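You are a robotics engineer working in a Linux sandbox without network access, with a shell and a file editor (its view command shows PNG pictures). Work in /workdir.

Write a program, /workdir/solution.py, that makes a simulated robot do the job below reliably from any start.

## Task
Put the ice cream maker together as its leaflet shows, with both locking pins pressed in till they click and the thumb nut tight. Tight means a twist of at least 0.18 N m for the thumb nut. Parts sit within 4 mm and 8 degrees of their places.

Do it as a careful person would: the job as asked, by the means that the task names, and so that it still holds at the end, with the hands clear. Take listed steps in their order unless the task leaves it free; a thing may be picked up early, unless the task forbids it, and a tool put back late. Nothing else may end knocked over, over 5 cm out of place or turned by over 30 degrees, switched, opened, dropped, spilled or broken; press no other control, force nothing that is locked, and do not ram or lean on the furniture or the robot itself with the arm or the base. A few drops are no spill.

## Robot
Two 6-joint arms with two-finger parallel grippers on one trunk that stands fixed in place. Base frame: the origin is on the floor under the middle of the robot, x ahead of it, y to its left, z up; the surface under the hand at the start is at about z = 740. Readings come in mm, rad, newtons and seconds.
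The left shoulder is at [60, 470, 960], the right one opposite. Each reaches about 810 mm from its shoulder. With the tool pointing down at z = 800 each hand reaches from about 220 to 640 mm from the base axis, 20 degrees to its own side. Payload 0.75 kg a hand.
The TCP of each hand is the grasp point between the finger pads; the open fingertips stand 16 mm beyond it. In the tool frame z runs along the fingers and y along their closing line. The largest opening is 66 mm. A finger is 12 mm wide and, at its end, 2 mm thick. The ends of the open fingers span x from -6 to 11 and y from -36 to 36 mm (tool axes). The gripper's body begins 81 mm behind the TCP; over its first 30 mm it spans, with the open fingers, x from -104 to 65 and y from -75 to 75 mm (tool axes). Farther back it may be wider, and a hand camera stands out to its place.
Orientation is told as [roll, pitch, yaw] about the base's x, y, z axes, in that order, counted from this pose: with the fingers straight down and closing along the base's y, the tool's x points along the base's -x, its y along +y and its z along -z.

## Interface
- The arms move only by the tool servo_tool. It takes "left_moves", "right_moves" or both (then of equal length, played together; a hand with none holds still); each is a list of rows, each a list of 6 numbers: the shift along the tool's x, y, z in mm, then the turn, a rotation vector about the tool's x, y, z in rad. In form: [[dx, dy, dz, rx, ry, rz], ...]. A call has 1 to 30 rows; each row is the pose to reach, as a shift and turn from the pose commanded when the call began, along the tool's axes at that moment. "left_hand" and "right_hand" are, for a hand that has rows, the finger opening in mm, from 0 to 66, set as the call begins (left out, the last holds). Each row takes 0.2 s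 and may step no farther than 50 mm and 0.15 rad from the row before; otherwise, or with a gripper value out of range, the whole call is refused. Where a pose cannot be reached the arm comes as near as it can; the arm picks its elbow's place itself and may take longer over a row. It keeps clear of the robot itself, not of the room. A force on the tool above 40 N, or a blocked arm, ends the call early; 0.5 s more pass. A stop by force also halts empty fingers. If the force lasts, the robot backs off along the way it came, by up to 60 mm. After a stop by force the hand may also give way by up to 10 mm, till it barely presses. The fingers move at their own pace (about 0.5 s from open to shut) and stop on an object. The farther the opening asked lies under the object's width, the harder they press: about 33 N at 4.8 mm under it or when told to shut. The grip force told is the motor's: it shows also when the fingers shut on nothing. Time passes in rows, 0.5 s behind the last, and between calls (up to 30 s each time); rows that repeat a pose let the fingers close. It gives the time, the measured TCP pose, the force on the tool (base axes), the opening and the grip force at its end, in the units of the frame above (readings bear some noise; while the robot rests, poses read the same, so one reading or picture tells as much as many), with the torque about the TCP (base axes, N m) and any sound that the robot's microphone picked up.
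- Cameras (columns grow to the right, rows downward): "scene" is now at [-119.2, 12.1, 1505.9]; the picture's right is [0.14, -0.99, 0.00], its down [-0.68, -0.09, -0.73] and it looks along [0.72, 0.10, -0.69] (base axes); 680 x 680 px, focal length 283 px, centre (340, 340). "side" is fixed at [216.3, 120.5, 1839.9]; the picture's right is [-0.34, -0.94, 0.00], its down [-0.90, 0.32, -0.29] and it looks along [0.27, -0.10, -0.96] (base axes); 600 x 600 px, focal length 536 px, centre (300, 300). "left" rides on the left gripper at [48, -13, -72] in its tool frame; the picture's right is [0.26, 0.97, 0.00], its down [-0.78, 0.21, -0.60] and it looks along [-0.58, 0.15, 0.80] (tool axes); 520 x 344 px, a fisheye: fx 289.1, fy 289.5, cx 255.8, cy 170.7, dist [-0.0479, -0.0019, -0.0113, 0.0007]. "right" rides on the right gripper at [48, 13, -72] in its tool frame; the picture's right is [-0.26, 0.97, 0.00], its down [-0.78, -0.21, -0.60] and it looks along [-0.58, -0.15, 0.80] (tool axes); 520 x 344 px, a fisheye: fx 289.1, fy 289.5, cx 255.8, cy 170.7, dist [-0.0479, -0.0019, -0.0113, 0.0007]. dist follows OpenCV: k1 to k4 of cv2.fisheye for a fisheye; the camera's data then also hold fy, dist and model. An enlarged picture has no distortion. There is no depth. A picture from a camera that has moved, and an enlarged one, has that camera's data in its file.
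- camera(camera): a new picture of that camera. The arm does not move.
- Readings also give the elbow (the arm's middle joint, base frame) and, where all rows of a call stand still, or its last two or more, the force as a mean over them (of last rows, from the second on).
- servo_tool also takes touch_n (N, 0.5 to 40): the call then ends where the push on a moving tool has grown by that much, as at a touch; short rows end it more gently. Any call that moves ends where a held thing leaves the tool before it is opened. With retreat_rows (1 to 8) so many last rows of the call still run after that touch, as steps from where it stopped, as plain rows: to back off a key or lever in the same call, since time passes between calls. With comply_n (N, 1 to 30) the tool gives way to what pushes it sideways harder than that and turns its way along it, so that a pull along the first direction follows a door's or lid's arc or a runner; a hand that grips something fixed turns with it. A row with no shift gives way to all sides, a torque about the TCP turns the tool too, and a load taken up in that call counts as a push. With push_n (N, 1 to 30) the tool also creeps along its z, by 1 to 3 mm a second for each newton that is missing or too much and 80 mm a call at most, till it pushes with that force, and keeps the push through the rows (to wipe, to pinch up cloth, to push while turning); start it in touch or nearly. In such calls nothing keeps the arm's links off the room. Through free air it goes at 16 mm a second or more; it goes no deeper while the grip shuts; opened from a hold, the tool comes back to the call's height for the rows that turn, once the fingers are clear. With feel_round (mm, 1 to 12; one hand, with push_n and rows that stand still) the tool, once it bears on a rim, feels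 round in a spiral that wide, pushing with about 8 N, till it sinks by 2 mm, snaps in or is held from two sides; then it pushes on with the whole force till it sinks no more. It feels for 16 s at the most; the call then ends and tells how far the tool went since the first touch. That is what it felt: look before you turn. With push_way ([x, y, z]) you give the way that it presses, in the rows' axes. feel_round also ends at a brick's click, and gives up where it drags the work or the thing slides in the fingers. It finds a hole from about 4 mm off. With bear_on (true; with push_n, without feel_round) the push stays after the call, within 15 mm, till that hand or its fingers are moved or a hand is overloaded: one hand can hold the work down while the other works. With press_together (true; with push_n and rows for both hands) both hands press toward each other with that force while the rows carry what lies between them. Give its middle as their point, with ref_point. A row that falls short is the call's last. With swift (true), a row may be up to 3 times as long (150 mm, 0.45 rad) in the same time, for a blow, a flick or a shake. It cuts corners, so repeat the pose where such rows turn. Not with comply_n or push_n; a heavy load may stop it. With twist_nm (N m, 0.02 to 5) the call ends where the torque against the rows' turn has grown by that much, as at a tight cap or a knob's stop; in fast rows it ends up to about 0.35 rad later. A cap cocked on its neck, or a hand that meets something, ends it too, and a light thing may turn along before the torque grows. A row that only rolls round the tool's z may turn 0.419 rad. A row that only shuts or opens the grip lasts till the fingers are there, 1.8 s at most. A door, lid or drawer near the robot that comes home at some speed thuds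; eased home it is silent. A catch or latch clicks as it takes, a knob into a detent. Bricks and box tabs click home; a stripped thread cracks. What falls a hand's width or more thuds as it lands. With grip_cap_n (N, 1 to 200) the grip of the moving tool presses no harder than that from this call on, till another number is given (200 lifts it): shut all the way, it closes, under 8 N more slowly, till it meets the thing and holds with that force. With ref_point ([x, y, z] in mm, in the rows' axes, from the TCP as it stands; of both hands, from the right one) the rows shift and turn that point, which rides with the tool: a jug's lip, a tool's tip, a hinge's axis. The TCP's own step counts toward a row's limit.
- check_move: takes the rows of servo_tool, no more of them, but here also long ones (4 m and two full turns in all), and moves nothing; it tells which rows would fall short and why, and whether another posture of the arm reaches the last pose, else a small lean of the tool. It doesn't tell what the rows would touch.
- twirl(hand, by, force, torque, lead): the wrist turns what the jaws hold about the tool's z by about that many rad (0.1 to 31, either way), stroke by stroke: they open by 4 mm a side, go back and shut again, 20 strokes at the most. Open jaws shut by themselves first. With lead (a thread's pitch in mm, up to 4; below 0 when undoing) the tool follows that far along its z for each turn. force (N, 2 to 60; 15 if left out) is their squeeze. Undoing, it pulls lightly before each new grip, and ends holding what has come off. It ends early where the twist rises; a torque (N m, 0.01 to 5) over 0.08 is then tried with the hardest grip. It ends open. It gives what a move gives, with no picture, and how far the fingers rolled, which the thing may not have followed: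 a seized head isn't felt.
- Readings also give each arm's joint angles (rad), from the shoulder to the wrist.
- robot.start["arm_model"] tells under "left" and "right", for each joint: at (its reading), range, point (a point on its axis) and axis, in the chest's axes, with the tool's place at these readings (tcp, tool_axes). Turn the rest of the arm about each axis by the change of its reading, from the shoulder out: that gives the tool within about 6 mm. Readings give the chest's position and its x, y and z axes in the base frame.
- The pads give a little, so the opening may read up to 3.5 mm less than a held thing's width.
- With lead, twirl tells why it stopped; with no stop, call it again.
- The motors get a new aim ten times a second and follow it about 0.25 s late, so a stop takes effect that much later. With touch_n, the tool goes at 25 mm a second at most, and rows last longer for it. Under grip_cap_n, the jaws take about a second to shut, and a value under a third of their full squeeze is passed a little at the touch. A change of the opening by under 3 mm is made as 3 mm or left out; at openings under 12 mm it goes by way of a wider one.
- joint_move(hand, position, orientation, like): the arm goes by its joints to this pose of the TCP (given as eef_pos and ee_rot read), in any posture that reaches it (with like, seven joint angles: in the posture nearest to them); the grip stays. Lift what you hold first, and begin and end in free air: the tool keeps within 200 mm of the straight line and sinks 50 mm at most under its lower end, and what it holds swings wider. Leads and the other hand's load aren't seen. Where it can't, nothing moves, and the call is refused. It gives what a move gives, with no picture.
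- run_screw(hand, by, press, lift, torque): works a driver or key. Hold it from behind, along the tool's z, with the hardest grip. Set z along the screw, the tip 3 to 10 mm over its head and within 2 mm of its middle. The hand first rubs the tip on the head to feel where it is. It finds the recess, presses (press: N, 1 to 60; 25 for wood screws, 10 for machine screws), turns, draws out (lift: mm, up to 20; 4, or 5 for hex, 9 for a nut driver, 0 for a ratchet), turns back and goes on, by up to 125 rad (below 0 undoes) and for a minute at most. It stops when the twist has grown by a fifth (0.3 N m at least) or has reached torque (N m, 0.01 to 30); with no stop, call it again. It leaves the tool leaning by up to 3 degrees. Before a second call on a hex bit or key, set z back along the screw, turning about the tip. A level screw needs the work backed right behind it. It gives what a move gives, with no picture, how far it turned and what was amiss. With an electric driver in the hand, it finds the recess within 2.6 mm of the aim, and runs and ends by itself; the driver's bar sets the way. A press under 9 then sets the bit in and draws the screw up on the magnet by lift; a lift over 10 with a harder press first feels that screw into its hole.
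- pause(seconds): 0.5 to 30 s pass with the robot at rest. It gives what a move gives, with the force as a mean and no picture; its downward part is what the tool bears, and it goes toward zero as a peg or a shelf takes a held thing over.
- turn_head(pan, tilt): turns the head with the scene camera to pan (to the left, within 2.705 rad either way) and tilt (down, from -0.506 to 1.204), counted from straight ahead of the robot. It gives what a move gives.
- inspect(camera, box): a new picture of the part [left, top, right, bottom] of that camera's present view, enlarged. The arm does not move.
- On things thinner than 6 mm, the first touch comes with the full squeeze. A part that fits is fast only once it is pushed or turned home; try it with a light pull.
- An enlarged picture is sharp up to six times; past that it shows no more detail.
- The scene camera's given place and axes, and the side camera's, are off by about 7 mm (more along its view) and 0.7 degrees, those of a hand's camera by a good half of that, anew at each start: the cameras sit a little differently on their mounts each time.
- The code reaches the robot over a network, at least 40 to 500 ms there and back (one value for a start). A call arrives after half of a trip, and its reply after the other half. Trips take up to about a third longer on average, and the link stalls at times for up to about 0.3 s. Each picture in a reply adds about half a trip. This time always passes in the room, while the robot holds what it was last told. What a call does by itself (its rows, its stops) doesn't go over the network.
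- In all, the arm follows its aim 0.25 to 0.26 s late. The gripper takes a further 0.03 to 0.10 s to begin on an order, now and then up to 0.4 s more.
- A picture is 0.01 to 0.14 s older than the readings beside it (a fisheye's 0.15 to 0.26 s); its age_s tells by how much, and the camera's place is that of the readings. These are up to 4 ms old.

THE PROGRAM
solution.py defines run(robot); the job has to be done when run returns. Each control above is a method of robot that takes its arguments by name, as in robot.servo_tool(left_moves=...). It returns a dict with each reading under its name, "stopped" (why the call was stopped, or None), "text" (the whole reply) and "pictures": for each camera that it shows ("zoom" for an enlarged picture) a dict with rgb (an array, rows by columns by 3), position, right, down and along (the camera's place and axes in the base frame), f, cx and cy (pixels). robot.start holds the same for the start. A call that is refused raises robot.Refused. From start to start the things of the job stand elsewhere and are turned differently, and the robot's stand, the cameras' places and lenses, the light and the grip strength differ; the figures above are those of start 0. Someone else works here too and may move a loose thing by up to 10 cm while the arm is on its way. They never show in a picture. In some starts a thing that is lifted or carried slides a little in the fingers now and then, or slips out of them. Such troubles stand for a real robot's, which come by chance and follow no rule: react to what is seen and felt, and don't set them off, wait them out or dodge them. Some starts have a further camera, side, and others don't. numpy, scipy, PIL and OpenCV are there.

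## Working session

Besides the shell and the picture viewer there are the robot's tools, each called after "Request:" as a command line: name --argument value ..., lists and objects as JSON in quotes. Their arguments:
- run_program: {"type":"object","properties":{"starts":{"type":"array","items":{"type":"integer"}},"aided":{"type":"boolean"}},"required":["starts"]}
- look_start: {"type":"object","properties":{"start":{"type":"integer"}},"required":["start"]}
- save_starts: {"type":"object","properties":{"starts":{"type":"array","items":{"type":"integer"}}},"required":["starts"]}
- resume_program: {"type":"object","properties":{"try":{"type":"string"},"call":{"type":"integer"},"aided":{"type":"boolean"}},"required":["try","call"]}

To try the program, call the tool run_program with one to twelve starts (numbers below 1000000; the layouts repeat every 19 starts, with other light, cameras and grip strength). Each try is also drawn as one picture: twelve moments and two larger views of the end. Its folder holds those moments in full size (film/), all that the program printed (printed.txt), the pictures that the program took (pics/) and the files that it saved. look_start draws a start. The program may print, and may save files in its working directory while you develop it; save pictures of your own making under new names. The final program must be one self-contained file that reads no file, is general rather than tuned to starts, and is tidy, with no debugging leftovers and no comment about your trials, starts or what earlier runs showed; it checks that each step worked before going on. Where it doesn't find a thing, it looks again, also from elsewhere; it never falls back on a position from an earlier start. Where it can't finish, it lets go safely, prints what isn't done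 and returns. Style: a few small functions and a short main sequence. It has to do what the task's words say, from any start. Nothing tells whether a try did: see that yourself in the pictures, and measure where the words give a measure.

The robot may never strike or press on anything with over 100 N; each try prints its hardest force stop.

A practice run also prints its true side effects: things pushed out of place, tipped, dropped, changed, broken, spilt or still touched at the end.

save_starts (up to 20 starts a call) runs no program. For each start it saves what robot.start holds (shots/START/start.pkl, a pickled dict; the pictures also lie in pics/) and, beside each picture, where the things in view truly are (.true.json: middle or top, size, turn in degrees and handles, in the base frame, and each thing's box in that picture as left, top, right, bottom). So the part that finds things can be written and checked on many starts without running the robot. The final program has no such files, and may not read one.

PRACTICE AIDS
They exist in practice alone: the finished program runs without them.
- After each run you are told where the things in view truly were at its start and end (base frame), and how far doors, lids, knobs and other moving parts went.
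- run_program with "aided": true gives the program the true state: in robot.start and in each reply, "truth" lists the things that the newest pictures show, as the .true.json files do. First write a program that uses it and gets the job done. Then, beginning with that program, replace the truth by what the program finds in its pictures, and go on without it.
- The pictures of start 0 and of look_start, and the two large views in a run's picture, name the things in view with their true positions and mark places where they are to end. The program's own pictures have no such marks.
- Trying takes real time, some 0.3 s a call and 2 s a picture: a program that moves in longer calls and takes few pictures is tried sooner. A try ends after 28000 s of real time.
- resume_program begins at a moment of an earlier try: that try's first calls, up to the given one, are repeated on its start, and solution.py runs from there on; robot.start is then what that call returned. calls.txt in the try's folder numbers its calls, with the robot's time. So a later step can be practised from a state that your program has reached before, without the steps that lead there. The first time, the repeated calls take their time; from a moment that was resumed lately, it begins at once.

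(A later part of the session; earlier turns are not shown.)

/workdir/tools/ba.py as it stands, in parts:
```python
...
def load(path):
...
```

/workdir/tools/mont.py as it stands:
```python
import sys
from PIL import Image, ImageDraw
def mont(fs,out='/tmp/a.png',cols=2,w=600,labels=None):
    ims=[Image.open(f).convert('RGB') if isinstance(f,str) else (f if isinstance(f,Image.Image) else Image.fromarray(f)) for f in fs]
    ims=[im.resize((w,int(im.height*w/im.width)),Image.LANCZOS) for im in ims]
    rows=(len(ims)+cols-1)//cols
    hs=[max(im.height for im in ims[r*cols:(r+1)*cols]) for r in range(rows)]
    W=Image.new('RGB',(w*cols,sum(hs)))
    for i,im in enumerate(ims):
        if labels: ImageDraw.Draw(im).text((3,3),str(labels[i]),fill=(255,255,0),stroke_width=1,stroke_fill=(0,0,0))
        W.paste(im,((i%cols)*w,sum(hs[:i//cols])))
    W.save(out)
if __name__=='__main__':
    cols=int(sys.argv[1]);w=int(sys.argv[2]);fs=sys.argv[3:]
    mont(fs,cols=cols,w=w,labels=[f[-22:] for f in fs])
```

```bash
cd /workdir && cat src/e_arm.py
```

```text
# ---------------------------------------------------------------- arms

UPPER, LOWER, WRIST, BEND = 305.85, 300, 199.8, 0.19596
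LOWEST = np.array([-2.2, -1.7, 0.5, -2.3, 0.3, -2.95])
HIGHEST = np.array([2.2, 1.2, 2.8, 2.3, 2.1, 2.95])
DOWN = turn(Y, np.pi)
SAG = np.array([0, 0.02, 0.3, 0, 0, 0]) * DEG
LAGS = np.array([[-0.19, -0.2, -0.26, -0.2, -0.3, -0.2], [0.19, 1.8, 0.75, 0.3, 0.58, 0.33]]) * DEG


def orientation(angles):
    return exp(np.r_[0, 0, 0, Rotation.from_euler("xyz", angles).as_rotvec()]) @ DOWN


def strain(joints):
    """A cost for joint angles near their limits, and a prohibitive one beyond them."""
    room = np.minimum(joints - LOWEST, HIGHEST - joints)
    return (np.exp(-np.maximum(room, 0) / [0.1, 0.1, 0.25, 0.3, 0.2, 0.1]) + 100 * (room < 0)).sum(-1)


def line(start, end, step):
    """Poses on the straight way to the end, at most this far apart."""
    change = log(inv(start) @ end)
    count = int(max(norm(change[:3]), 250 * norm(change[3:])) / step) + 1
    return start @ exp(np.outer(np.arange(1, count + 1) / count, change))


class Arm:
    """One arm: its kinematics with the estimated errors of its joints, and its moves."""

    def __init__(self, robot, belief, name):
        self.robot, self.belief, self.name = robot, belief, name
        self.side = 1 if name == "left" else -1
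        self.shoulder = shift(60, 470 * self.side, 960)
        self.errors = np.r_[np.zeros(6), SAG]
        self.slot = belief.enrol(self, np.array([1, 1, 1.5, 2, 2, 2.5, 0, 0.05, 0.1, 0.3, 0.3, 0]) * DEG)
        self.hand = Body(belief, name, PALM, self)
        self.fingers = [Body(belief, "finger", shape, self.hand) for shape in FINGERS]
        self.joints, self.lags, self.command, self.load = np.zeros(6), LAGS.copy(), None, None
        self.read(robot.start)
        self.mount = inv(self.chain(self.joints)[-1]) @ given_pose(robot.start["pictures"][name])
        self.camera = Body(belief, name, None, self.hand, self.mount, spread(3.5, 0.35))

    def chain(self, joints):
        """The poses of the six joints and of the tool."""
        base, lift, elbow, twist, wrist, roll = np.moveaxis(joints, -1, 0)
        poses = [self.shoulder @ turn(Z, base)]
        for step in (turn(Y, lift + BEND), shift(z=UPPER) @ turn(Y, elbow - BEND), shift(z=LOWER) @ turn(Z, twist),
                     turn(Y, wrist), turn(Z, roll), shift(z=WRIST)):
            poses.append(poses[-1] @ step)
        return np.array(poses)

    def solve(self, poses):
        """The joint angles for tool poses; those out of reach get a stretched elbow."""
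        wrist = at(inv(self.shoulder) @ poses, [0, 0, -WRIST])
        x, y, z = np.moveaxis(wrist, -1, 0)
        elbow = np.arccos(np.clip((x * x + y * y + z * z - UPPER ** 2 - LOWER ** 2) / (2 * UPPER * LOWER), -1, 1))
        lift = np.arctan2(np.hypot(x, y), z) - np.arctan2(LOWER * np.sin(elbow), UPPER + LOWER * np.cos(elbow))
        base = np.arctan2(y, x)
        rest = turn(Y, -lift - elbow) @ turn(Z, -base) @ poses
        return np.stack([base, lift - BEND, elbow + BEND, np.arctan2(rest[..., Y, Z], rest[..., X, Z]),
                         np.arccos(np.clip(rest[..., Z, Z], -1, 1)), np.arctan2(rest[..., Z, Y], -rest[..., Z, X])], -1)

    def axes(self, joints):
        """For each joint, the small change of the tool's pose that turning it makes."""
        poses = self.chain(joints)[:6]
        axes = poses[range(6), :3, [Z, Y, Y, Z, Y, Z]]
        return np.c_[np.cross(poses[:, :3, 3], axes), axes].T

    def torques(self, joints):
        """Roughly what the arm's weight puts on each joint, in N m."""
        poses, axes = self.chain(joints), self.axes(joints)
        masses = ((2, 0.8, poses[2, :3, 3]), (3, 0.6, poses[3, :3, 3]), (6, 0.65, at(poses[6], [0, 0, -105])))
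        return sum(-0.00981 * kg * (np.arange(6) < carriers) * (axes[Z] + np.cross(axes[3:].T, place)[:, Z])
                   for carriers, kg, place in masses)

    def error(self, joints):
        return self.errors[:6] + self.errors[6:] * self.torques(joints)

    @property
    def pose(self):
        return self.chain(self.joints + self.error(self.joints))[-1]

    def slopes(self):
        slopes, axes = np.zeros((6, len(self.belief.cover))), self.axes(self.joints + self.error(self.joints))
        slopes[:, self.slot] = np.c_[axes, axes * self.torques(self.joints)]
        return slopes

    def correct(self, change):
        self.errors = self.errors + change

    def read(self, reply):
        """Takes in the readings after a move. What the joints' errors leave unexplained changes with it."""
        joints = self.solve(shift(*reply[self.name + "_eef_pos"]) @ orientation(reply[self.name + "_ee_rot"]))
        share = np.exp(-norm(joints - self.joints) / 0.6 - 0.03)
        self.hand.local = exp(share * log(self.hand.local))
        self.hand.fade(share)
        self.hand.loosen(spread(0.7, 0.15) * np.sqrt(1 - share ** 2))
        self.joints, self.opening = joints, reply[self.name + "_gripper_width"]
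        for side, finger in zip((-1, 1), self.fingers):
            finger.put(self.hand.pose @ shift(y=side * self.opening / 2), self.hand, spread(0.25, 0.1))

    def blockers(self):
        return [(body.shape, body.pose) for body in [self.hand] + self.fingers] + [(FOREARM, self.chain(self.joints)[3])]

    def subdivide(self, path, mm, rad):
        """The path of joint angles, filled in so that no step of the tool is over these."""
        tools, finer = self.chain(path)[-1], [path[0]]
        for start, end, step in zip(path, path[1:], inv(tools[:-1]) @ tools[1:]):
            count = int(max(norm(step[:3, 3]) / mm, norm(log(step)[3:]) / rad, abs(end - start).max() / 0.2)) + 1
            finer.extend(np.linspace(start, end, count + 1)[1:])
        return path if len(finer) == len(path) else self.subdivide(np.array(finer), 1.1 * mm, 1.1 * rad)

    def call(self, control, **arguments):
        reply = getattr(self.robot, control)(**arguments)
        self.read(reply)
        return reply

    def send(self, commands, opening=None, **options):
        """Commands these joint angles in turn, as rows of the tool."""
        commands = self.subdivide(np.vstack([self.command, commands]), 40, 0.12)[1:]
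        if opening is not None:
            options[self.name + "_hand"] = float(opening)
        while len(commands):
            rows = np.array([log(pose) for pose in inv(self.chain(self.command)[-1]) @ self.chain(commands[:30])[-1]])
            count = 1 + np.argmax(np.r_[norm(np.diff(rows[:, 3:], axis=0), axis=1), 1] > 0.149)
            reply = self.call("servo_tool", **{self.name + "_moves": rows[:count].tolist()}, **options)
            self.command, commands = self.joints if reply["stopped"] else commands[count - 1], commands[count:]
            if reply["stopped"]:
                raise Trouble(f"the {self.name} arm stopped: {reply['stopped']}")
        return reply

    def move(self, path, opening=None, free=True):
        """Takes the joints along a path. Each is commanded ahead by the lag that friction gives it,
        and left slack at the end. A move through free air tells how great the lags now are."""
        slack, half = self.lags.mean(0), (self.lags[0] - self.lags[1]) / 2
        reached, way, commands = self.joints, np.zeros(6), []
        for joints in path:
            moves = abs(joints - reached) > 0.03 * DEG
            way = np.where(moves, np.sign(joints - reached), way)
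            if not commands:
                commands.append(reached - slack - way * half)
            reached = np.where(moves, joints, reached)
            commands.append(reached - slack - way * half)
        reply = self.send(commands + commands[-1:] * 2 + [reached - slack], opening)
        if free:
            self.lags += 0.7 * np.array([way > 0, way < 0]) * np.clip(self.joints - reached, -DEG, DEG)
        return reply

    def joints_for(self, pose):
        """The readings at which the hand truly has this pose."""
        joints = self.solve(pose @ inv(self.hand.local))
        return joints - self.error(joints)

    def follow(self, poses, opening=None, free=True):
        return self.move([self.joints_for(pose) for pose in poses], opening, free)

    def go(self, pose, step=12, opening=None, free=True):
        return self.follow(line(self.hand.pose, pose, step), opening, free)

    def grip(self, opening):
        return self.send([self.command] * 3, opening)

    def rest_pose(self):
        return shift(300, 560 * self.side, 1080) @ DOWN

    def reset(self):
        """Goes to rest by the joints, which also makes the commanded pose known."""
        pose = self.rest_pose()
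        self.call("joint_move", hand=self.name, position=pose[:3, 3].tolist(), orientation=[0, 0, 0])
        self.command, self.lags = self.solve(pose), LAGS.copy()
```

```bash
cd /workdir && cat src/f_bench.py
```

```text
# ---------------------------------------------------------------- finding things

GOOD_FIT = 0.5
LENS = [0.0007, -0.0113, -0.0019, -0.0479, 1]
WIDE = [100, 0, 420, 240]
UPRIGHT = [(0, 0)]
TILTS = {BAR: [(0, 3), (0, 15)], PIN: [(105, 6), (90, 10), (0, 8)], NUT: [(0, 2), (0, 25)]}
NAMES = {TUB: "tub", CAN: "can", PACK: "ice pack", DASHER: "dasher", LID: "lid", BAR: "cross bar", PIN: "locking pin",
         CRANK: "crank", NUT: "thumb nut", PACK_TRAY: "tray", CAN_TRAY: "tray"}
ON_TABLE = (TUB, PACK_TRAY, CAN_TRAY)


def lift_of(shape):
    """How far over the table a shape's lowest point may lie."""
    return 0 if shape in ON_TABLE else 16 if shape is BAR else 7


def resting_poses(shape, places):
    """Random poses in which a shape may lie with its middle over these places."""
    tilts = TILTS.get(shape, UPRIGHT)
    mean, deviation = np.transpose(tilts)[:, rng.integers(len(tilts), size=1000)]
    yaw, spin = rng.uniform(-np.pi, np.pi, 1000), rng.choice(circle(4), 1000)
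    poses = turn(Z, yaw) @ turn(X, rng.normal(mean, deviation) * DEG) @ turn(Z, spin) @ shift(*-shape.middle)
    poses[:, Z, 3] -= at(poses, shape.skin)[..., Z].min(1)
    poses = np.resize(poses, (len(places), 4, 4))
    poses[:, :3, 3] += np.c_[places, TABLE + rng.uniform(-1, lift_of(shape) + 1, len(places))]
    return poses


class Evidence:
    """What one view tells for or against poses of a shape, leaving out what known things cover."""

    def __init__(self, view, shape, known):
        self.view, self.shape, self.into_view = view, shape, inv(view.pose)
        self.edges = shape.edges[np.argsort(shape.rank)[:150]]
        self.blockers = view.blockers + [(part.shape, self.into_view @ part.pose) for part in known]
        grid = np.mgrid[2:view.size[Y]:4, 2:view.size[X]:4][::-1]
        rays = np.c_[(grid.reshape(2, -1).T - view.centre) / view.focus, np.ones(grid[0].size)]
        reach = (view.pose[Z, 3] - TABLE - 13) / np.maximum(-along(view.pose, rays)[:, 2:], 0.1)
        covered = view.hidden(rays * reach, self.blockers).reshape(grid[0].shape)
        self.free = cv2.dilate(cv2.resize(covered.astype(np.uint8), view.size), np.ones((5, 5))) == 0
        self.clutter = cv2.blur((1 / (1 + (view.distances / 2) ** 2)).mean(0), (41, 41))
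        if shape.colour:
            colour = colour_maps(view.rgb)[shape.colour] * self.free
            size = int(3 * shape.radius * view.focus / np.median(reach))
            self.colour = colour - cv2.blur(colour, (size, size))

    def lookup(self, points):
        pixels, inside = self.view.pixels(points)
        column, row = np.moveaxis(np.rint(pixels).astype(int), -1, 0)
        return (row, column), inside & self.free[row, column]

    def of_colour(self, poses):
        if not self.shape.colour:
            return 0
        where, free = self.lookup(at(self.into_view @ poses, self.shape.spots))
        return ((self.colour[where] - 0.3) * free).mean(1)

    def of_edges(self, poses, blur, count=150):
        agree, shown, points = self.view.agreement(self.edges[:count], self.into_view @ poses, blur)
        where, free = self.lookup(points)
        chance = 0.15 + self.clutter[where] * np.sqrt(blur / 2)
        return ((agree - chance) * shown * free).sum(1) / np.maximum(shown.sum(1), 0.4 * count)

    def of_fit(self, pose):
        """Up to 1 if the shape fits here, and below 0 if it does not; less if little of it shows."""
        pose = self.into_view @ pose
        quality = self.view.fit(self.shape, pose, np.diag(spread(1.5, 2) ** 2), self.blockers)[-1]
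        if quality is None:
            return 0
        shown = self.lookup(outline(self.edges, pose)[0])[1].mean()
        return (quality - 0.55) / 0.45 * min(1, 0.2 + 1.3 * shown)


def detect(views, shape, known):
    """The pose of a shape that these views speak for most, and how much they do."""
    evidence = [Evidence(view, shape, known) for view in views]
    lift, swing = lift_of(shape), 180 / shape.radius
    step = spread([4, 4, 3], [swing * (shape in TILTS)] * 2 + [swing])

    def likeliest(places, count):
        poses = resting_poses(shape, places)
        hints = sum(each.of_colour(poses) if shape.colour else each.of_edges(poses, 10, 30) for each in evidence)
        return poses[np.argsort(-hints)[:count]]

    def score(poses, scale):
        middles, lowest = at(poses, shape.middle), at(poses, shape.skin[::5])[..., Z].min(1)
        clash = sum(np.maximum(0, 2 - part.shape.distance(at(inv(part.pose), middles))) for part in known)
        clash += np.maximum(0, abs(lowest - TABLE - lift / 2) - lift / 2 - (10 if shape in ON_TABLE + (PIN,) else 3))
        return sum(0.6 * each.of_colour(poses) + each.of_edges(poses, max(2, 8 * scale)) for each in evidence) - 0.05 * clash

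    def steps(count):
        return rng.normal(size=(count, 6)) * step @ adjoint(shift(*shape.middle)).T

    places = rng.uniform([180, -620], [700, 620], (100000, 2))
    seen = [view.pixels(at(inv(view.pose), np.c_[places, np.full(len(places), TABLE)]))[1] for view in views]
    places = at(likeliest(places[np.any(seen, 0)], 5000), shape.middle)[:, :2]
    results = []
    while len(places) and len(results) < 8 and not any(support > 0.4 * len(views) for _, support in results):
        pose, value = climb(score, likeliest(rng.normal(places[0], 12, (12000, 2)), 1500), steps, 8)
        results.append((pose, (value + sum(each.of_fit(pose) for each in evidence)) / 2))
        places = places[norm(places - places[0], axis=1) > 25]
    return max(results, key=lambda result: result[1])


# ---------------------------------------------------------------- the work place

ROOM = Shape([block([0, -900, 600], [1000, 900, TABLE], lines="", grain=2000),
              block([-300, -600, 600], [165, 600, 835], lines="", grain=2000),
              block([725, -330, 600], [1000, 330, 1005], lines="", grain=2000)])
BASE = Shape([tube(75, -130, 60, lines="")])
RAISE = np.array([0, -1, 0, 0, 0.8, 0])


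def gripper_points(opening):
    """Points on the gripper, and the room to leave round each: the more, the farther from the tips."""
    points = np.vstack([PALM.skin] + [finger.skin + [0, side * opening / 2, 0] for side, finger in zip((-1, 1), FINGERS)])
    return points, 0.07 * (TIP[0] - points[:, Z])


class Bench:
    """The robot and the things in front of it."""

    def __init__(self, robot):
        self.robot, self.belief, self.parts = robot, Belief(), []
        self.arms = [Arm(robot, self.belief, name) for name in ("left", "right")]
        self.scene = Body(self.belief, "scene", None, None, given_pose(robot.start["pictures"]["scene"]), spread(7, 0.7))

    def window(self, camera, points):
        """The box in a camera's picture that holds these points."""
        lens, points = self.robot.start["pictures"][camera.name], at(inv(camera.pose), points)
        angle = np.arctan2(norm(points[:, :2], axis=1), points[:, Z]).clip(0, 1.2)
        radius = angle * np.polyval(LENS, angle ** 2) if "dist" in lens else np.tan(angle)
        pixels = unit(points[:, :2]) * radius[:, None] * lens["f"] + [lens["cx"], lens["cy"]]
        size = np.array(lens["rgb"].shape[1::-1])
        half = np.clip(np.ptp(pixels, axis=0).max() / 2 + 5, size[X] / 12, 125 if "dist" in lens else 300)
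        middle = np.clip((pixels.min(0) + pixels.max(0)) / 2, half, size - half)
        return np.r_[middle - half, middle + half].astype(int).tolist()

    def look(self, camera, points=None, keep=False):
        """A view of these points, or a wide one. One to keep stays of use after the camera has moved."""
        box = WIDE if points is None else self.window(camera, points)
        picture = self.robot.inspect(camera=camera.name, box=box)["pictures"]["zoom"]
        for arm in self.arms:
            if camera is arm.camera:
                arm.joints = arm.solve(given_pose(picture) @ inv(arm.mount))
        if keep:
            camera = Body(self.belief, camera.name, parent=camera)
            camera.attach(None)
        view = View(picture, camera)
        view.blockers = [(shape, inv(view.pose) @ pose) for arm in self.arms for shape, pose in arm.blockers()]
        return view

    def track(self, view, body):
        """Corrects the estimates by where the view shows a body. Gives the quality of the fit."""
        expected, slopes = self.belief.relation(body, view.camera)
        cover = slopes @ self.belief.cover @ slopes.T + np.diag(spread(0.2, 0.2) ** 2)
        others = [(part.shape, inv(view.pose) @ part.pose) for part in self.parts if part is not body]
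        others += [blocker for blocker in view.blockers if blocker[0] is not body.shape]
        seen, matrix, vector, quality = view.fit(body.shape, expected, cover, others)
        if quality and quality > GOOD_FIT:
            self.belief.update(body, view.camera, seen, matrix, vector)
        return quality

    def find(self, shape, views):
        """Adds a part of this shape that the views show and that is not known yet; None if there is none."""
        pose, support = detect(views, shape, self.parts)
        if support < 0.15 * len(views) + 0.1:
            return None
        part = Body(self.belief, NAMES[shape], shape)
        self.lay(part, pose)
        self.parts.append(part)
        for view in views:
            self.track(view, part)
        return part

    def lay(self, part, pose):
        """Takes a part to lie at about this pose."""
        tilt = 8 if part.shape in TILTS else 0.2
        if part.shape in ON_TABLE:
            pose = shift(*pose[:2, 3], TABLE) @ turn(Z, np.arctan2(pose[Y, X], pose[X, X]))
        deviations = spread([10, 10, 0.3] if part.shape in ON_TABLE else 4, [tilt, tilt, 4])
        part.put(pose, None, deviations, shift(*at(pose, part.shape.middle)))

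    def clearance(self, poses, points, margins, skip=None):
        """For each pose, the least room that these points have, riding on it, beyond their margins."""
        points = at(poses, points)
        room = ROOM.distance(points)
        things = [(part.shape, part.pose) for part in self.parts if part is not skip]
        for shape, pose in things + [(BASE, arm.shoulder) for arm in self.arms]:
            local = at(inv(pose), points)
            near = ((local > shape.low - 25) & (local < shape.high + 25)).all(-1)
            room[near] = np.minimum(room[near], shape.distance(local[near]))
        return (room - margins).min(-1)

    def travel(self, arm, pose, opening=None):
        """Takes the hand to a pose by the joints, raised on the way as far as need be."""
        points, margins = gripper_points(max(arm.opening, opening or 0))
        if arm.load:
            points = np.vstack([points, at(arm.load.local, arm.load.shape.skin)])
            margins = np.r_[margins, np.zeros(len(arm.load.shape.skin))]
        start, end, best = arm.joints, arm.joints_for(pose), (np.inf, None)
        for up, down in sorted(itertools.product((0, 0.1, 0.2, 0.35, 0.55), repeat=2), key=sum):
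            if up + down >= best[0]:
                break
            path = arm.subdivide(np.array([start, start + up * RAISE, end + down * RAISE, end]), 36, 0.11)
            hands = arm.chain(np.array([(path[:-1] + path[1:]) / 2, path[1:]]) + arm.error(end))[-1].reshape(-1, 4, 4)
            wanted = np.min([norm(hands[:, :3, 3] - place[:3, 3], axis=1) for place in (arm.hand.pose, pose)], 0) / 4
            lack = np.maximum(0, np.minimum(wanted, 18) - self.clearance(hands, points, margins, arm.load))
            best = min(best, (up + down + 0.1 * lack.max(), path[1:]), key=lambda option: option[0])
        arm.move(best[1], opening)

    def park(self, arm):
        if norm(arm.hand.pose[:3, 3] - arm.rest_pose()[:3, 3]) > 50:
            self.travel(arm, arm.rest_pose())

    def survey(self, arm, target, heading, distance):
        """A wide view of a point from as straight above as the arm can, the hand turned to this heading."""
        poses = exp(rng.normal(size=(3000, 6)) * spread(0, [22, 22, 6])) @ turn(Z, heading) @ DOWN
        rays = along(poses @ arm.mount, unit(np.array([0, -0.3, 1])))
        poses[:, :3, 3] = target - distance * rays - at(poses, arm.mount[:3, 3])
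        costs = strain(arm.solve(poses)) + 4 * rays[:, Z] + np.maximum(0, 985 - poses[:, Z, 3]) / 5
        self.travel(arm, poses[np.argmin(costs + np.maximum(0, poses[:, X, 3] - 580) / 10)], 66)
        view = self.look(arm.camera, keep=True)
        for part in self.parts:
            if part.shape in ON_TABLE:
                self.track(view, part)
        return view
```

```bash
cd /workdir && cat src/g_steps.py tools/dev.py tools/build.py e1.py
```

```text
# ---------------------------------------------------------------- taking and placing

PAD = shift(3, 0, 10)


class Grasp:
    """A way to hold a part: the hand's pose on it, its width there, the play for the open fingers, a cost."""

    def __init__(self, pose, width, play, cost):
        self.pose, self.width, self.opening, self.cost = pose, width, min(66, width + 2 * play), cost


def grasps(point, width, yaws, pitches=range(-40, 41, 8), plays=(8, 4), cost=0):
    """The grasps at a point, turned about the part's axis and leaning about the closing line."""
    return [Grasp(turn(Z, yaw) @ shift(*point) @ turn(Y, pitch * DEG) @ turn(Z, flip) @ DOWN @ inv(PAD),
                  width, play, cost + (pitch / max(pitches)) ** 2 + 2 / play)
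            for yaw in yaws for pitch in pitches for flip in circle(2) for play in plays]


GRASPS = {
    TUB: grasps([HOLE_X, 0, 143], 46.2, circle(2), plays=[9]),
    CAN: grasps([0, 34.8, 100], 2.4, circle(24), plays=[8]),
    PACK: grasps([0, 0, 114], 20, [0]) + grasps([0, 0, 112], 46, [np.pi / 2], cost=0.2),
    DASHER: grasps([0, 0, 132], 11.6, circle(24) / 2, plays=[9]),
    LID: grasps([0, 0, 17.5], 30, circle(12) / 2, plays=[8]),
    BAR: grasps([0, 0, 8.5], 34.8, [0]),
    PIN: grasps([0, 0, 33.5], 20.6, circle(36) / 2, range(-100, 101, 10), (5, 2.5)),
    CRANK: grasps([8, 0, 8.5], 19.4, [0]),
    NUT: grasps([-3, 0, 13], 26.8, circle(24) / 2, plays=(7, 3.5)),
}
STAND_OFF = 50


def tightness(room):
    """A cost for little room."""
    return 2 * np.exp(-np.maximum(room, 0) / 2) + 5 * np.maximum(-room, 0)


def reach_costs(bench, arm, hands, openings, rise, skip):
    """What it costs to bring the hand to each of these poses along its axis, and up or down by rise."""
    backed, raised = hands @ shift(z=-STAND_OFF), shift(z=rise) @ hands
    costs = np.max([strain(arm.solve(poses) - arm.errors[:6]) for poses in (hands, backed, raised)], 0)
    for opening in set(openings):
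        some = np.flatnonzero((openings == opening) & (costs < 100))
        for chunk in np.array_split(some, len(some) // 100 + 1):
            ways = [hands[chunk], hands[chunk] @ shift(z=-12), hands[chunk] @ shift(z=-30), raised[chunk]]
            costs[chunk] += tightness(bench.clearance(np.array(ways), *gripper_points(opening), skip).min(0))
    return costs


def plan(bench, arm, part, goals, rise):
    """The cheapest grasp of a part and goal pose for it, and their cost."""
    options = GRASPS[part.shape]
    poses, openings = np.array([grasp.pose for grasp in options]), np.array([grasp.opening for grasp in options])
    costs = reach_costs(bench, arm, part.pose @ poses, openings, 40, None) + [grasp.cost for grasp in options]
    best = np.argsort(costs)[:max(8, 500 // len(goals))]
    hands = (goals[:, None] @ poses[best]).reshape(-1, 4, 4)
    openings = np.resize([options[k].width + 8 for k in best], len(hands))
    totals = reach_costs(bench, arm, hands, openings, rise, part).reshape(len(goals), -1) + costs[best]
    totals += 0.05 * abs(arm.solve(hands)[:, 5].reshape(len(goals), -1) - arm.solve(part.pose @ poses[best])[:, 5])
    goal, grasp = np.unravel_index(totals.argmin(), totals.shape)
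    return totals.min(), options[best[grasp]], goals[goal]


def around(point, radius):
    return np.asarray(point) + radius * np.r_[np.eye(3), -np.eye(3)]


def sees(bench, arm, part, radius):
    """Whether the hand's camera shows the part about where it is thought to be."""
    points = np.r_[at(part.pose, part.shape.skin), around(at(part.pose, part.shape.middle), radius)]
    view = bench.look(arm.camera, points)
    quality = bench.track(view, part)
    for body in bench.parts:
        if body.shape in ON_TABLE and body is not part:
            bench.track(view, body)
    return (quality or 0) > GOOD_FIT


def take(bench, arm, part, grasp):
    """Closes the hand on a part."""
    bench.travel(arm, part.pose @ grasp.pose @ shift(z=-STAND_OFF), grasp.opening)
    part.loosen(spread([1, 1, 0.1], [0, 0, 1]), shift(*part.pose[:3, 3]))
    if not sees(bench, arm, part, 45):
        raise Trouble(f"the {part.name} is not where it was")
    arm.go(part.pose @ grasp.pose @ shift(z=-24))
    arm.go(part.pose @ grasp.pose, 8)
    for _ in range(2):
        if not sees(bench, arm, part, 30):
            raise Trouble(f"the {part.name} has moved")
        if norm(log(inv(arm.hand.pose) @ part.pose @ grasp.pose)[:3]) < 1.5:
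            break
        arm.go(part.pose @ grasp.pose, 4)
    arm.grip(0)
    if not grasp.width - 5 < arm.opening < grasp.width + 3:
        raise Trouble(f"the {part.name} is not in the hand")
    part.attach(arm.hand)
    part.loosen(spread(1.5, 3), arm.hand.pose @ PAD)
    arm.load = part


def let_go(arm, parent, opening):
    """Opens the hand and draws it back; what it held now rests on the parent."""
    part, arm.load = arm.load, None
    part.attach(parent)
    arm.grip(opening)
    arm.go(arm.hand.pose @ shift(z=-STAND_OFF))
    return part


def glance(bench, arm, bodies, point, radius):
    """Corrects the bodies' poses by the hand's and the scene camera's views of a point; gives the best fits."""
    views = [bench.look(camera, around(point, radius)) for camera in (arm.camera, bench.scene)]
    return np.max([[bench.track(view, body) or 0 for body in bodies] for view in views], 0)


def miss(part, goal):
    """How far a part is from its goal: sideways and in height."""
    x, y, z = (inv(goal) @ part.pose)[:3, 3]
    return np.hypot(x, y), z


def insert(bench, arm, base, seat, heights):
    """Lowers the held part to its seat on the base, by way of these heights, looking at each."""
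    part = arm.load

    def hand_at(height):
        return base.pose @ shift(z=height) @ seat @ inv(part.local)

    def look(height):
        return glance(bench, arm, [base, part], at(base.pose @ seat, [0, 0, height + 30]), 70)

    bench.travel(arm, hand_at(heights[0]))
    part.loosen(spread(1.5, 2), arm.hand.pose @ PAD)
    look(heights[0])
    for height in heights[1:]:
        arm.go(hand_at(height), 8, free=height == heights[1])
        part.loosen(spread(0.2, 0.3), arm.hand.pose @ PAD)
        base.loosen(spread([0.3, 0.3, 0], [0, 0, 0.2]))
        look(height)


# ---------------------------------------------------------------- the job

def region(y_from, y_to):
    return [[x, y, z] for x, z in ((210, TABLE), (680, TABLE), (680, TABLE + 150)) for y in (y_from, y_to)]


def take_stock(bench):
    """Finds the tub, the trays and the parts, and on the way learns the errors of arms and cameras."""
    for arm in bench.arms:
        arm.reset()
    tub = bench.find(TUB, [bench.look(bench.scene, region(-180, 200))])
    middle = tub.pose[Y, 3]
    for arm, tray, shapes in zip(bench.arms, (PACK_TRAY, CAN_TRAY), ([BAR] + [PACK] * 4 + [NUT, PIN, PIN], [CAN, LID, CRANK, DASHER])):
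        views = [bench.look(bench.scene, region(middle + 90 * arm.side, middle + 480 * arm.side))]
        tray = bench.find(tray, views)
        views.append(bench.survey(arm, at(tub.pose, [0, 0, 70]), -0.8 * arm.side, 300))
        for finger in arm.fingers:
            bench.track(views[-1], finger)
        for heading, ahead in ((-1.4, -60), (1.0, 0), (-0.3, 100)):
            views.append(bench.survey(arm, tray.pose[:3, 3] + [ahead, 0, 20], heading * arm.side, 370))
        bench.park(arm)
        for shape in shapes:
            bench.find(shape, views[:1] + views[2:])
    return tub


def arm_for(bench, part):
    return min(bench.arms, key=lambda arm: norm(part.pose[:3, 3] - arm.shoulder[:3, 3]))


def draw_near(bench, tub):
    """Slides the tub by a bracket to where both hands reach over it, keeping clear of the other things."""
    ends = np.array([shift(x, y) for x in range(300, 400, 15) for y in range(-90, 91, 15)])
    ends = ends @ shift(*-tub.pose[:2, 3]) @ tub.pose
    skin = TUB.skin[(TUB.skin[:, Z] > 5) & (norm(TUB.skin[:, :2], axis=1) > 85)]
    rooms = np.array([bench.clearance(line(tub.pose, end, 15)[1:] @ shift(z=5), skin, 0, tub).min(initial=25) for end in ends])
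    reaches = np.max([norm((ends - arm.shoulder)[:, :2, 3], axis=1) for arm in bench.arms], 0)
    goal = ends[np.argmin(reaches / 20 + tightness(rooms / 3))]
    (_, grasp, _), arm = min(((plan(bench, arm, tub, goal[None], 0), arm) for arm in bench.arms), key=lambda option: option[0][0])
    take(bench, arm, tub, grasp)
    arm.go(goal @ inv(tub.local), 8, free=False)
    let_go(arm, None, grasp.opening)
    bench.lay(tub, tub.pose)
    glance(bench, arm, [tub], at(tub.pose, TUB.middle), 110)
    bench.park(arm)


def fit(bench, part, base, seats, heights):
    arm = arm_for(bench, part)
    cost, grasp, goal = plan(bench, arm, part, base.pose @ seats, heights[0])
    seat = inv(base.pose) @ goal
    take(bench, arm, part, grasp)
    arm.go(shift(z=40) @ arm.hand.pose, free=False)
    insert(bench, arm, base, seat, heights)
    let_go(arm, base, grasp.width + 8)
    part.loosen(spread(1.5, 1))
    glance(bench, arm, [base, part], at(part.pose, part.shape.middle), 80)
    return arm


# ---- development hooks
import pickle as _pk, time as _time, io as _io, os as _os, traceback as _tb
np.set_printoptions(precision=2,suppress=True,linewidth=200)
_LOG=open('log.txt','w');_N={'call':0,'pic':0,'clock':0};_REC=[]
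def note(*a,show=False):
    s=' '.join('%.2f'%x if isinstance(x,(float,np.floating)) else str(x) for x in a)
    _LOG.write('[%d %.0f] %s\n'%(_N['call'],_N['clock'],s));_LOG.flush()
    if show: print(s)
def d6(T): return log(T)*[1,1,1,57.3,57.3,57.3]
class Spy:
    def __init__(s,r): s.r=r;s.start=r.start;s.Refused=r.Refused;s.truth=r.start.get('truth')
    def __getattr__(s,k):
        def f(**kw):
            r=getattr(s.r,k)(**kw);_N['call']+=1;_N['clock']=r.get('clock',_N['clock'])
            if 'truth' in r: s.truth=r['truth']
            if k=='inspect': _N['pic']+=1
            q=dict(r);q['pictures']={n:{**p,'rgb':cv2.imencode('.png',p['rgb'])[1]} for n,p in r.get('pictures',{}).items()};_REC.append((k,kw,q))
            if r.get('stopped') or k not in('servo_tool','inspect','joint_move') or any(w in r['text'] for w in('sound','heard','click','thud')):
                note('TEXT',k,[l for l in r['text'].split('\n') if not l.startswith(('left_','right_','chest','head','clock','truth'))][:6])
            return r
        return f
_track=Bench.track
def _t(self,view,body):
    p0=inv(view.pose)@body.pose;q=_track(self,view,body)
    if q is not None:
        p=inv(view.pose)@body.pose;c=shift(*body.shape.middle)
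        note('  pic',view.n,view.camera.name,'f%d'%view.focus,body.name,float(q),d6(inv(p0@c)@p@c))
        E=view.visible_edges(body.shape,p,[(x.shape,inv(view.pose)@x.pose) for x in self.parts if x is not body]+[b for b in view.blockers if b[0] is not body.shape],400)
        for u in view.pixels(outline(E,p)[0])[0] if len(E) else []: cv2.circle(view.im,tuple(int(x) for x in u*8),7,(0,255,0) if q>GOOD_FIT else (255,0,255),-1,cv2.LINE_AA,3)
    cv2.imwrite('v%03d.jpg'%view.n,view.im[...,::-1],[1,90]);return q
Bench.track=_t
_look=Bench.look
def _l(self,*a,**k):
    v=_look(self,*a,**k);v.n=_N['pic'];v.im=v.rgb.copy();return v
Bench.look=_l
_move=Arm.move
def _m(self,path,*a,**k):
    r=_move(self,path,*a,**k);T=self.chain(path[-1])[-1];H=self.chain(self.joints)[-1]
    note('move',self.name,len(path),self.hand.pose[:3,3].round(),'err',(H-T)[:3,3],'dq',np.degrees(self.joints-path[-1]),'F',r[self.name+'_ft_force'],'w',self.opening);return r
Arm.move=_m
_grip=Arm.grip
def _g(self,o):
    r=_grip(self,o);note('grip',self.name,o,self.opening,r[self.name+'_grip_force'],r[self.name+'_ft_force']);return r
Arm.grip=_g
_detect=detect
def detect(views,shape,known):
    t=_time.time();p,s=_detect(views,shape,known);note('detect',NAMES[shape],len(views),float(s),at(p,shape.middle).round(),'tilt',round(np.degrees(np.arccos(min(1,p[2,2])))),'%.1fs'%(_time.time()-t));return p,s
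_plan=plan
def plan(bench,arm,part,goals,rise,*a):
    t=_time.time();r=_plan(bench,arm,part,goals,rise,*a);g=r[1]
    note('plan',arm.name,part.name,'cost',float(r[0]),'w',g.width,g.opening,'pitch',round(np.degrees(np.arccos(-g.pose[2,2]))),'q',arm.solve(part.pose@g.pose),arm.solve(r[2]@g.pose),'%.1fs'%(_time.time()-t));return r
_glance=glance
def glance(bench,arm,bodies,*a,**k):
    r=_glance(bench,arm,bodies,*a,**k);tub=bench.parts[0]
    note('glance',r,[(b.name,d6(inv(tub.pose)@b.pose).round(1).tolist()) for b in bodies if b is not tub],'tub',d6(tub.pose).round(1))
    if arm.load: note('   inhand',d6(inv(DOWN)@arm.load.local))
    return r
_SH={k:v for k,v in list(globals().items()) if isinstance(v,Shape)};_SH.update(F0=FINGERS[0],F1=FINGERS[1])
class _P(_pk.Pickler):
    def persistent_id(s,o):
        if isinstance(o,Spy): return 'robot'
        if isinstance(o,Shape): return [k for k,v in _SH.items() if v is o][0]
        if isinstance(o,type) and globals().get(o.__name__) is o: return 'class '+o.__name__
def checkpoint(name,state):
    with open('ck_%s.pkl'%name,'wb') as f: _P(f,2).dump(state)
    note('CHECKPOINT',name,'call',_N['call'])
def restore(path,robot):
    class U(_pk.Unpickler):
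        def persistent_load(s,k): return robot if k=='robot' else globals()[k[6:]] if k.startswith('class ') else _SH[k]
    robot.start=_pk.load(open(_os.path.dirname(path)+'/rec.pkl','rb'))[0]
    return U(open(path,'rb')).load()
def guarded(main):
    def run(robot):
        robot=Spy(robot);t=_time.time()
        try: main(robot)
        except Exception: note(_tb.format_exc()[-500:],show=True)
        note('calls',_N['call'],'pics',_N['pic'],'clock',_N['clock'],'real %.0f'%(_time.time()-t),show=True)
        _pk.dump((robot.start,_REC),open('rec.pkl','wb'))
    return run
import glob,sys
src=''.join(open(f).read() for f in sorted(glob.glob('/workdir/src/[a-z]_*.py')))
open('/workdir/sol.py','w').write(src)
extra=''.join('\n\n'+open(f).read() for f in sys.argv[1:])
open('/workdir/solution.py','w').write(src+extra)
@guarded
def run(robot):
    b=Bench(robot);tub=take_stock(b);checkpoint('stock',b)
    draw_near(b,tub);checkpoint('near',b)
    of=lambda s:[p for p in b.parts if p.shape is s]
    arm=fit(b,of(CAN)[0],tub,shift(z=FLOOR)@turn(Z,circle(24)),[130,80,36,20,0]);b.park(arm);checkpoint('can',b)
    for k,p in enumerate(of(PACK)[:2]):
        arm=fit(b,p,tub,shift(z=FLOOR)@POCKETS[k]@ENDS,[135,82,65,0])
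    b.park(arm);checkpoint('packs',b)
```

```bash
cd /workdir && ls runs runs/009_start22 runs/007_start22 | head -120; cat e2.py; cat tools/dbg.py
```

```text
runs:
002_start0
003_start0
004_start0
004_start19
005_start0
006_start20
006_start22
006_start23
006_start27
006_start28
006_start29
006_start30
006_start32
006_start33
006_start34
006_start35
006_start36
007_start0
007_start22
008_start0
008_start22
009_start22

runs/007_start22:
calls.txt
ck_can.pkl
ck_near.pkl
ck_stock.pkl
film
film.png
log.txt
pics
printed.txt
rec.pkl
solution.py
v001.jpg
v002.jpg
v003.jpg
v004.jpg
v005.jpg
v006.jpg
v007.jpg
v008.jpg
v009.jpg
v010.jpg
v011.jpg
v012.jpg
v013.jpg
v014.jpg
v016.jpg
v017.jpg
v018.jpg
v019.jpg
v021.jpg
v023.jpg
v025.jpg
v027.jpg
v029.jpg
v031.jpg
v032.jpg
v033.jpg
v034.jpg
v036.jpg
v038.jpg
v040.jpg

runs/009_start22:
calls.txt
d.pkl
film
film.png
log.txt
pics
printed.txt
rec.pkl
solution.py
@guarded
def run(robot):
    b=Bench(robot);D=[]
    for a in b.arms: a.reset()
    a=b.arms[1]
    q0=a.solve(shift(330,-60,1000)@turn(Z,0.6)@turn(Y,-0.15)@DOWN)
    def S(tag,cmds):
        r=a.send(cmds);D.append((tag,np.array(cmds),a.joints.copy(),r['right_joint angles'],r['right_ft_force'],r['right_ft_torque'],r['clock']))
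    S('go',[q0]*3)
    band=np.array([.4,2,1,.5,.9,.55])*DEG
    x=0
    for d,n in((1,10),(-1,14),(1,10)):
        for k in range(n):
            x+=d*.15;S('ramp',[q0+x*band]*2)
    for n in(1,2,4,8,16):
        for d in(-1,1):
            q=a.command;S('speed%d'%n,list(np.linspace(q,q0+d*np.array([1.5,2,2,1.5,1.5,1.5])*DEG,n+1)[1:]))
            S('stay',[a.command]*2)
    for amp,n in((1,8),(.7,8),(.7,14),(1.2,14)):
        for d in(-1,1):
            S('away',[q0+d*2*band]*2)
            S('dither%.1f_%d'%(amp,n),[q0+band*amp*(1-k/n)*(-1)**k for k in range(n+1)])
    _pk.dump((q0,D),open('d.pkl','wb'))
import sys,pickle,time
sys.path[:0]=['/workdir','/workdir/tools']
from sol import *
import sol
from mont import mont
np.set_printoptions(precision=2,suppress=True,linewidth=170)
NAMES={"ice cream tub":TUB,"ice pack":PACK,"cream can":CAN,"cream can lid":LID,"cross bar":BAR,"hand crank":CRANK,"locking pin":PIN,"thumb nut":NUT,"dasher":DASHER,"ice pack tray":PACK_TRAY,"cream can tray":CAN_TRAY}
def overlay(view,items,scale=1,blockers=None):
    im=cv2.resize(view.rgb,None,fx=scale,fy=scale,interpolation=cv2.INTER_CUBIC)
    L=[(s,inv(view.pose)@p) for s,p in items]
    for i,(s,p) in enumerate(L):
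        E=view.visible_edges(s,p,L[:i]+L[i+1:]+[b for b in view.blockers if b[0] is not s],700)
        if len(E)==0: continue
        for u in view.pixels(outline(E,p)[0])[0]: cv2.circle(im,tuple(int(x) for x in ((u+.5)*scale-.5)*8),7,(0,255,0),-1,cv2.LINE_AA,3)
    return im
class Fake:
    def __init__(s,st): s.start=st
```

View /workdir/start0/pics/000_scene.png

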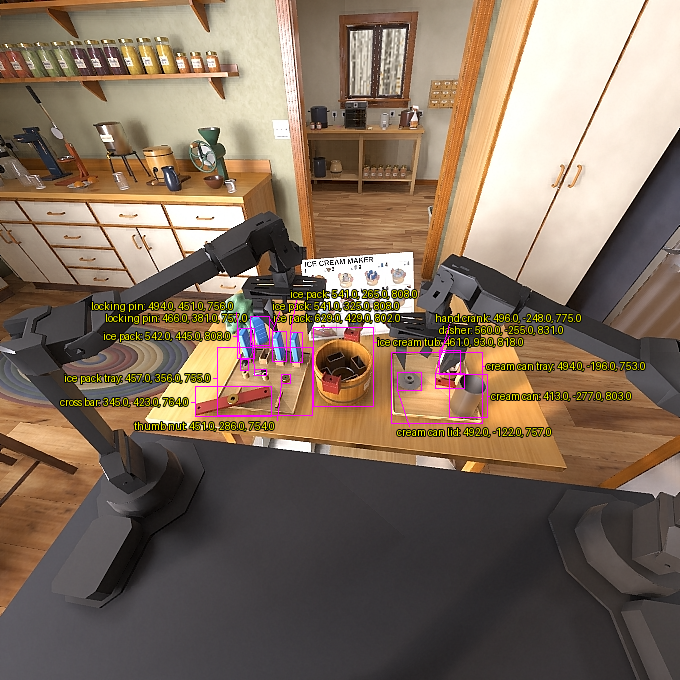

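```bash
cd /workdir && cat > /tmp/f.py <<'E'
import pickle,numpy as np
import matplotlib; matplotlib.use('Agg')
import matplotlib.pyplot as plt
q0,D=pickle.load(open('runs/009_start22/d.pkl','rb'))
c=np.degrees(np.array([d[1][-1] for d in D])-q0);m=np.degrees(np.array([d[2] for d in D])-q0)
fig,ax=plt.subplots(6,1,figsize=(14,14))
for j in range(6):
    ax[j].plot(c[:,j],'b.-');ax[j].plot(m[:,j]-np.median(m[:,j]-c[:,j]),'r.-');ax[j].grid()
plt.tight_layout();plt.savefig('/tmp/a.png',dpi=80)
print([ (i,d[0]) for i,d in enumerate(D) if i>34 and i%2])
E
python3 /tmp/f.py
```

```text
Traceback (most recent call last):
  File "/tmp/f.py", line 2, in <module>
    import matplotlib; matplotlib.use('Agg')
    ^^^^^^^^^^^^^^^^^
ModuleNotFoundError: No module named 'matplotlib'
```

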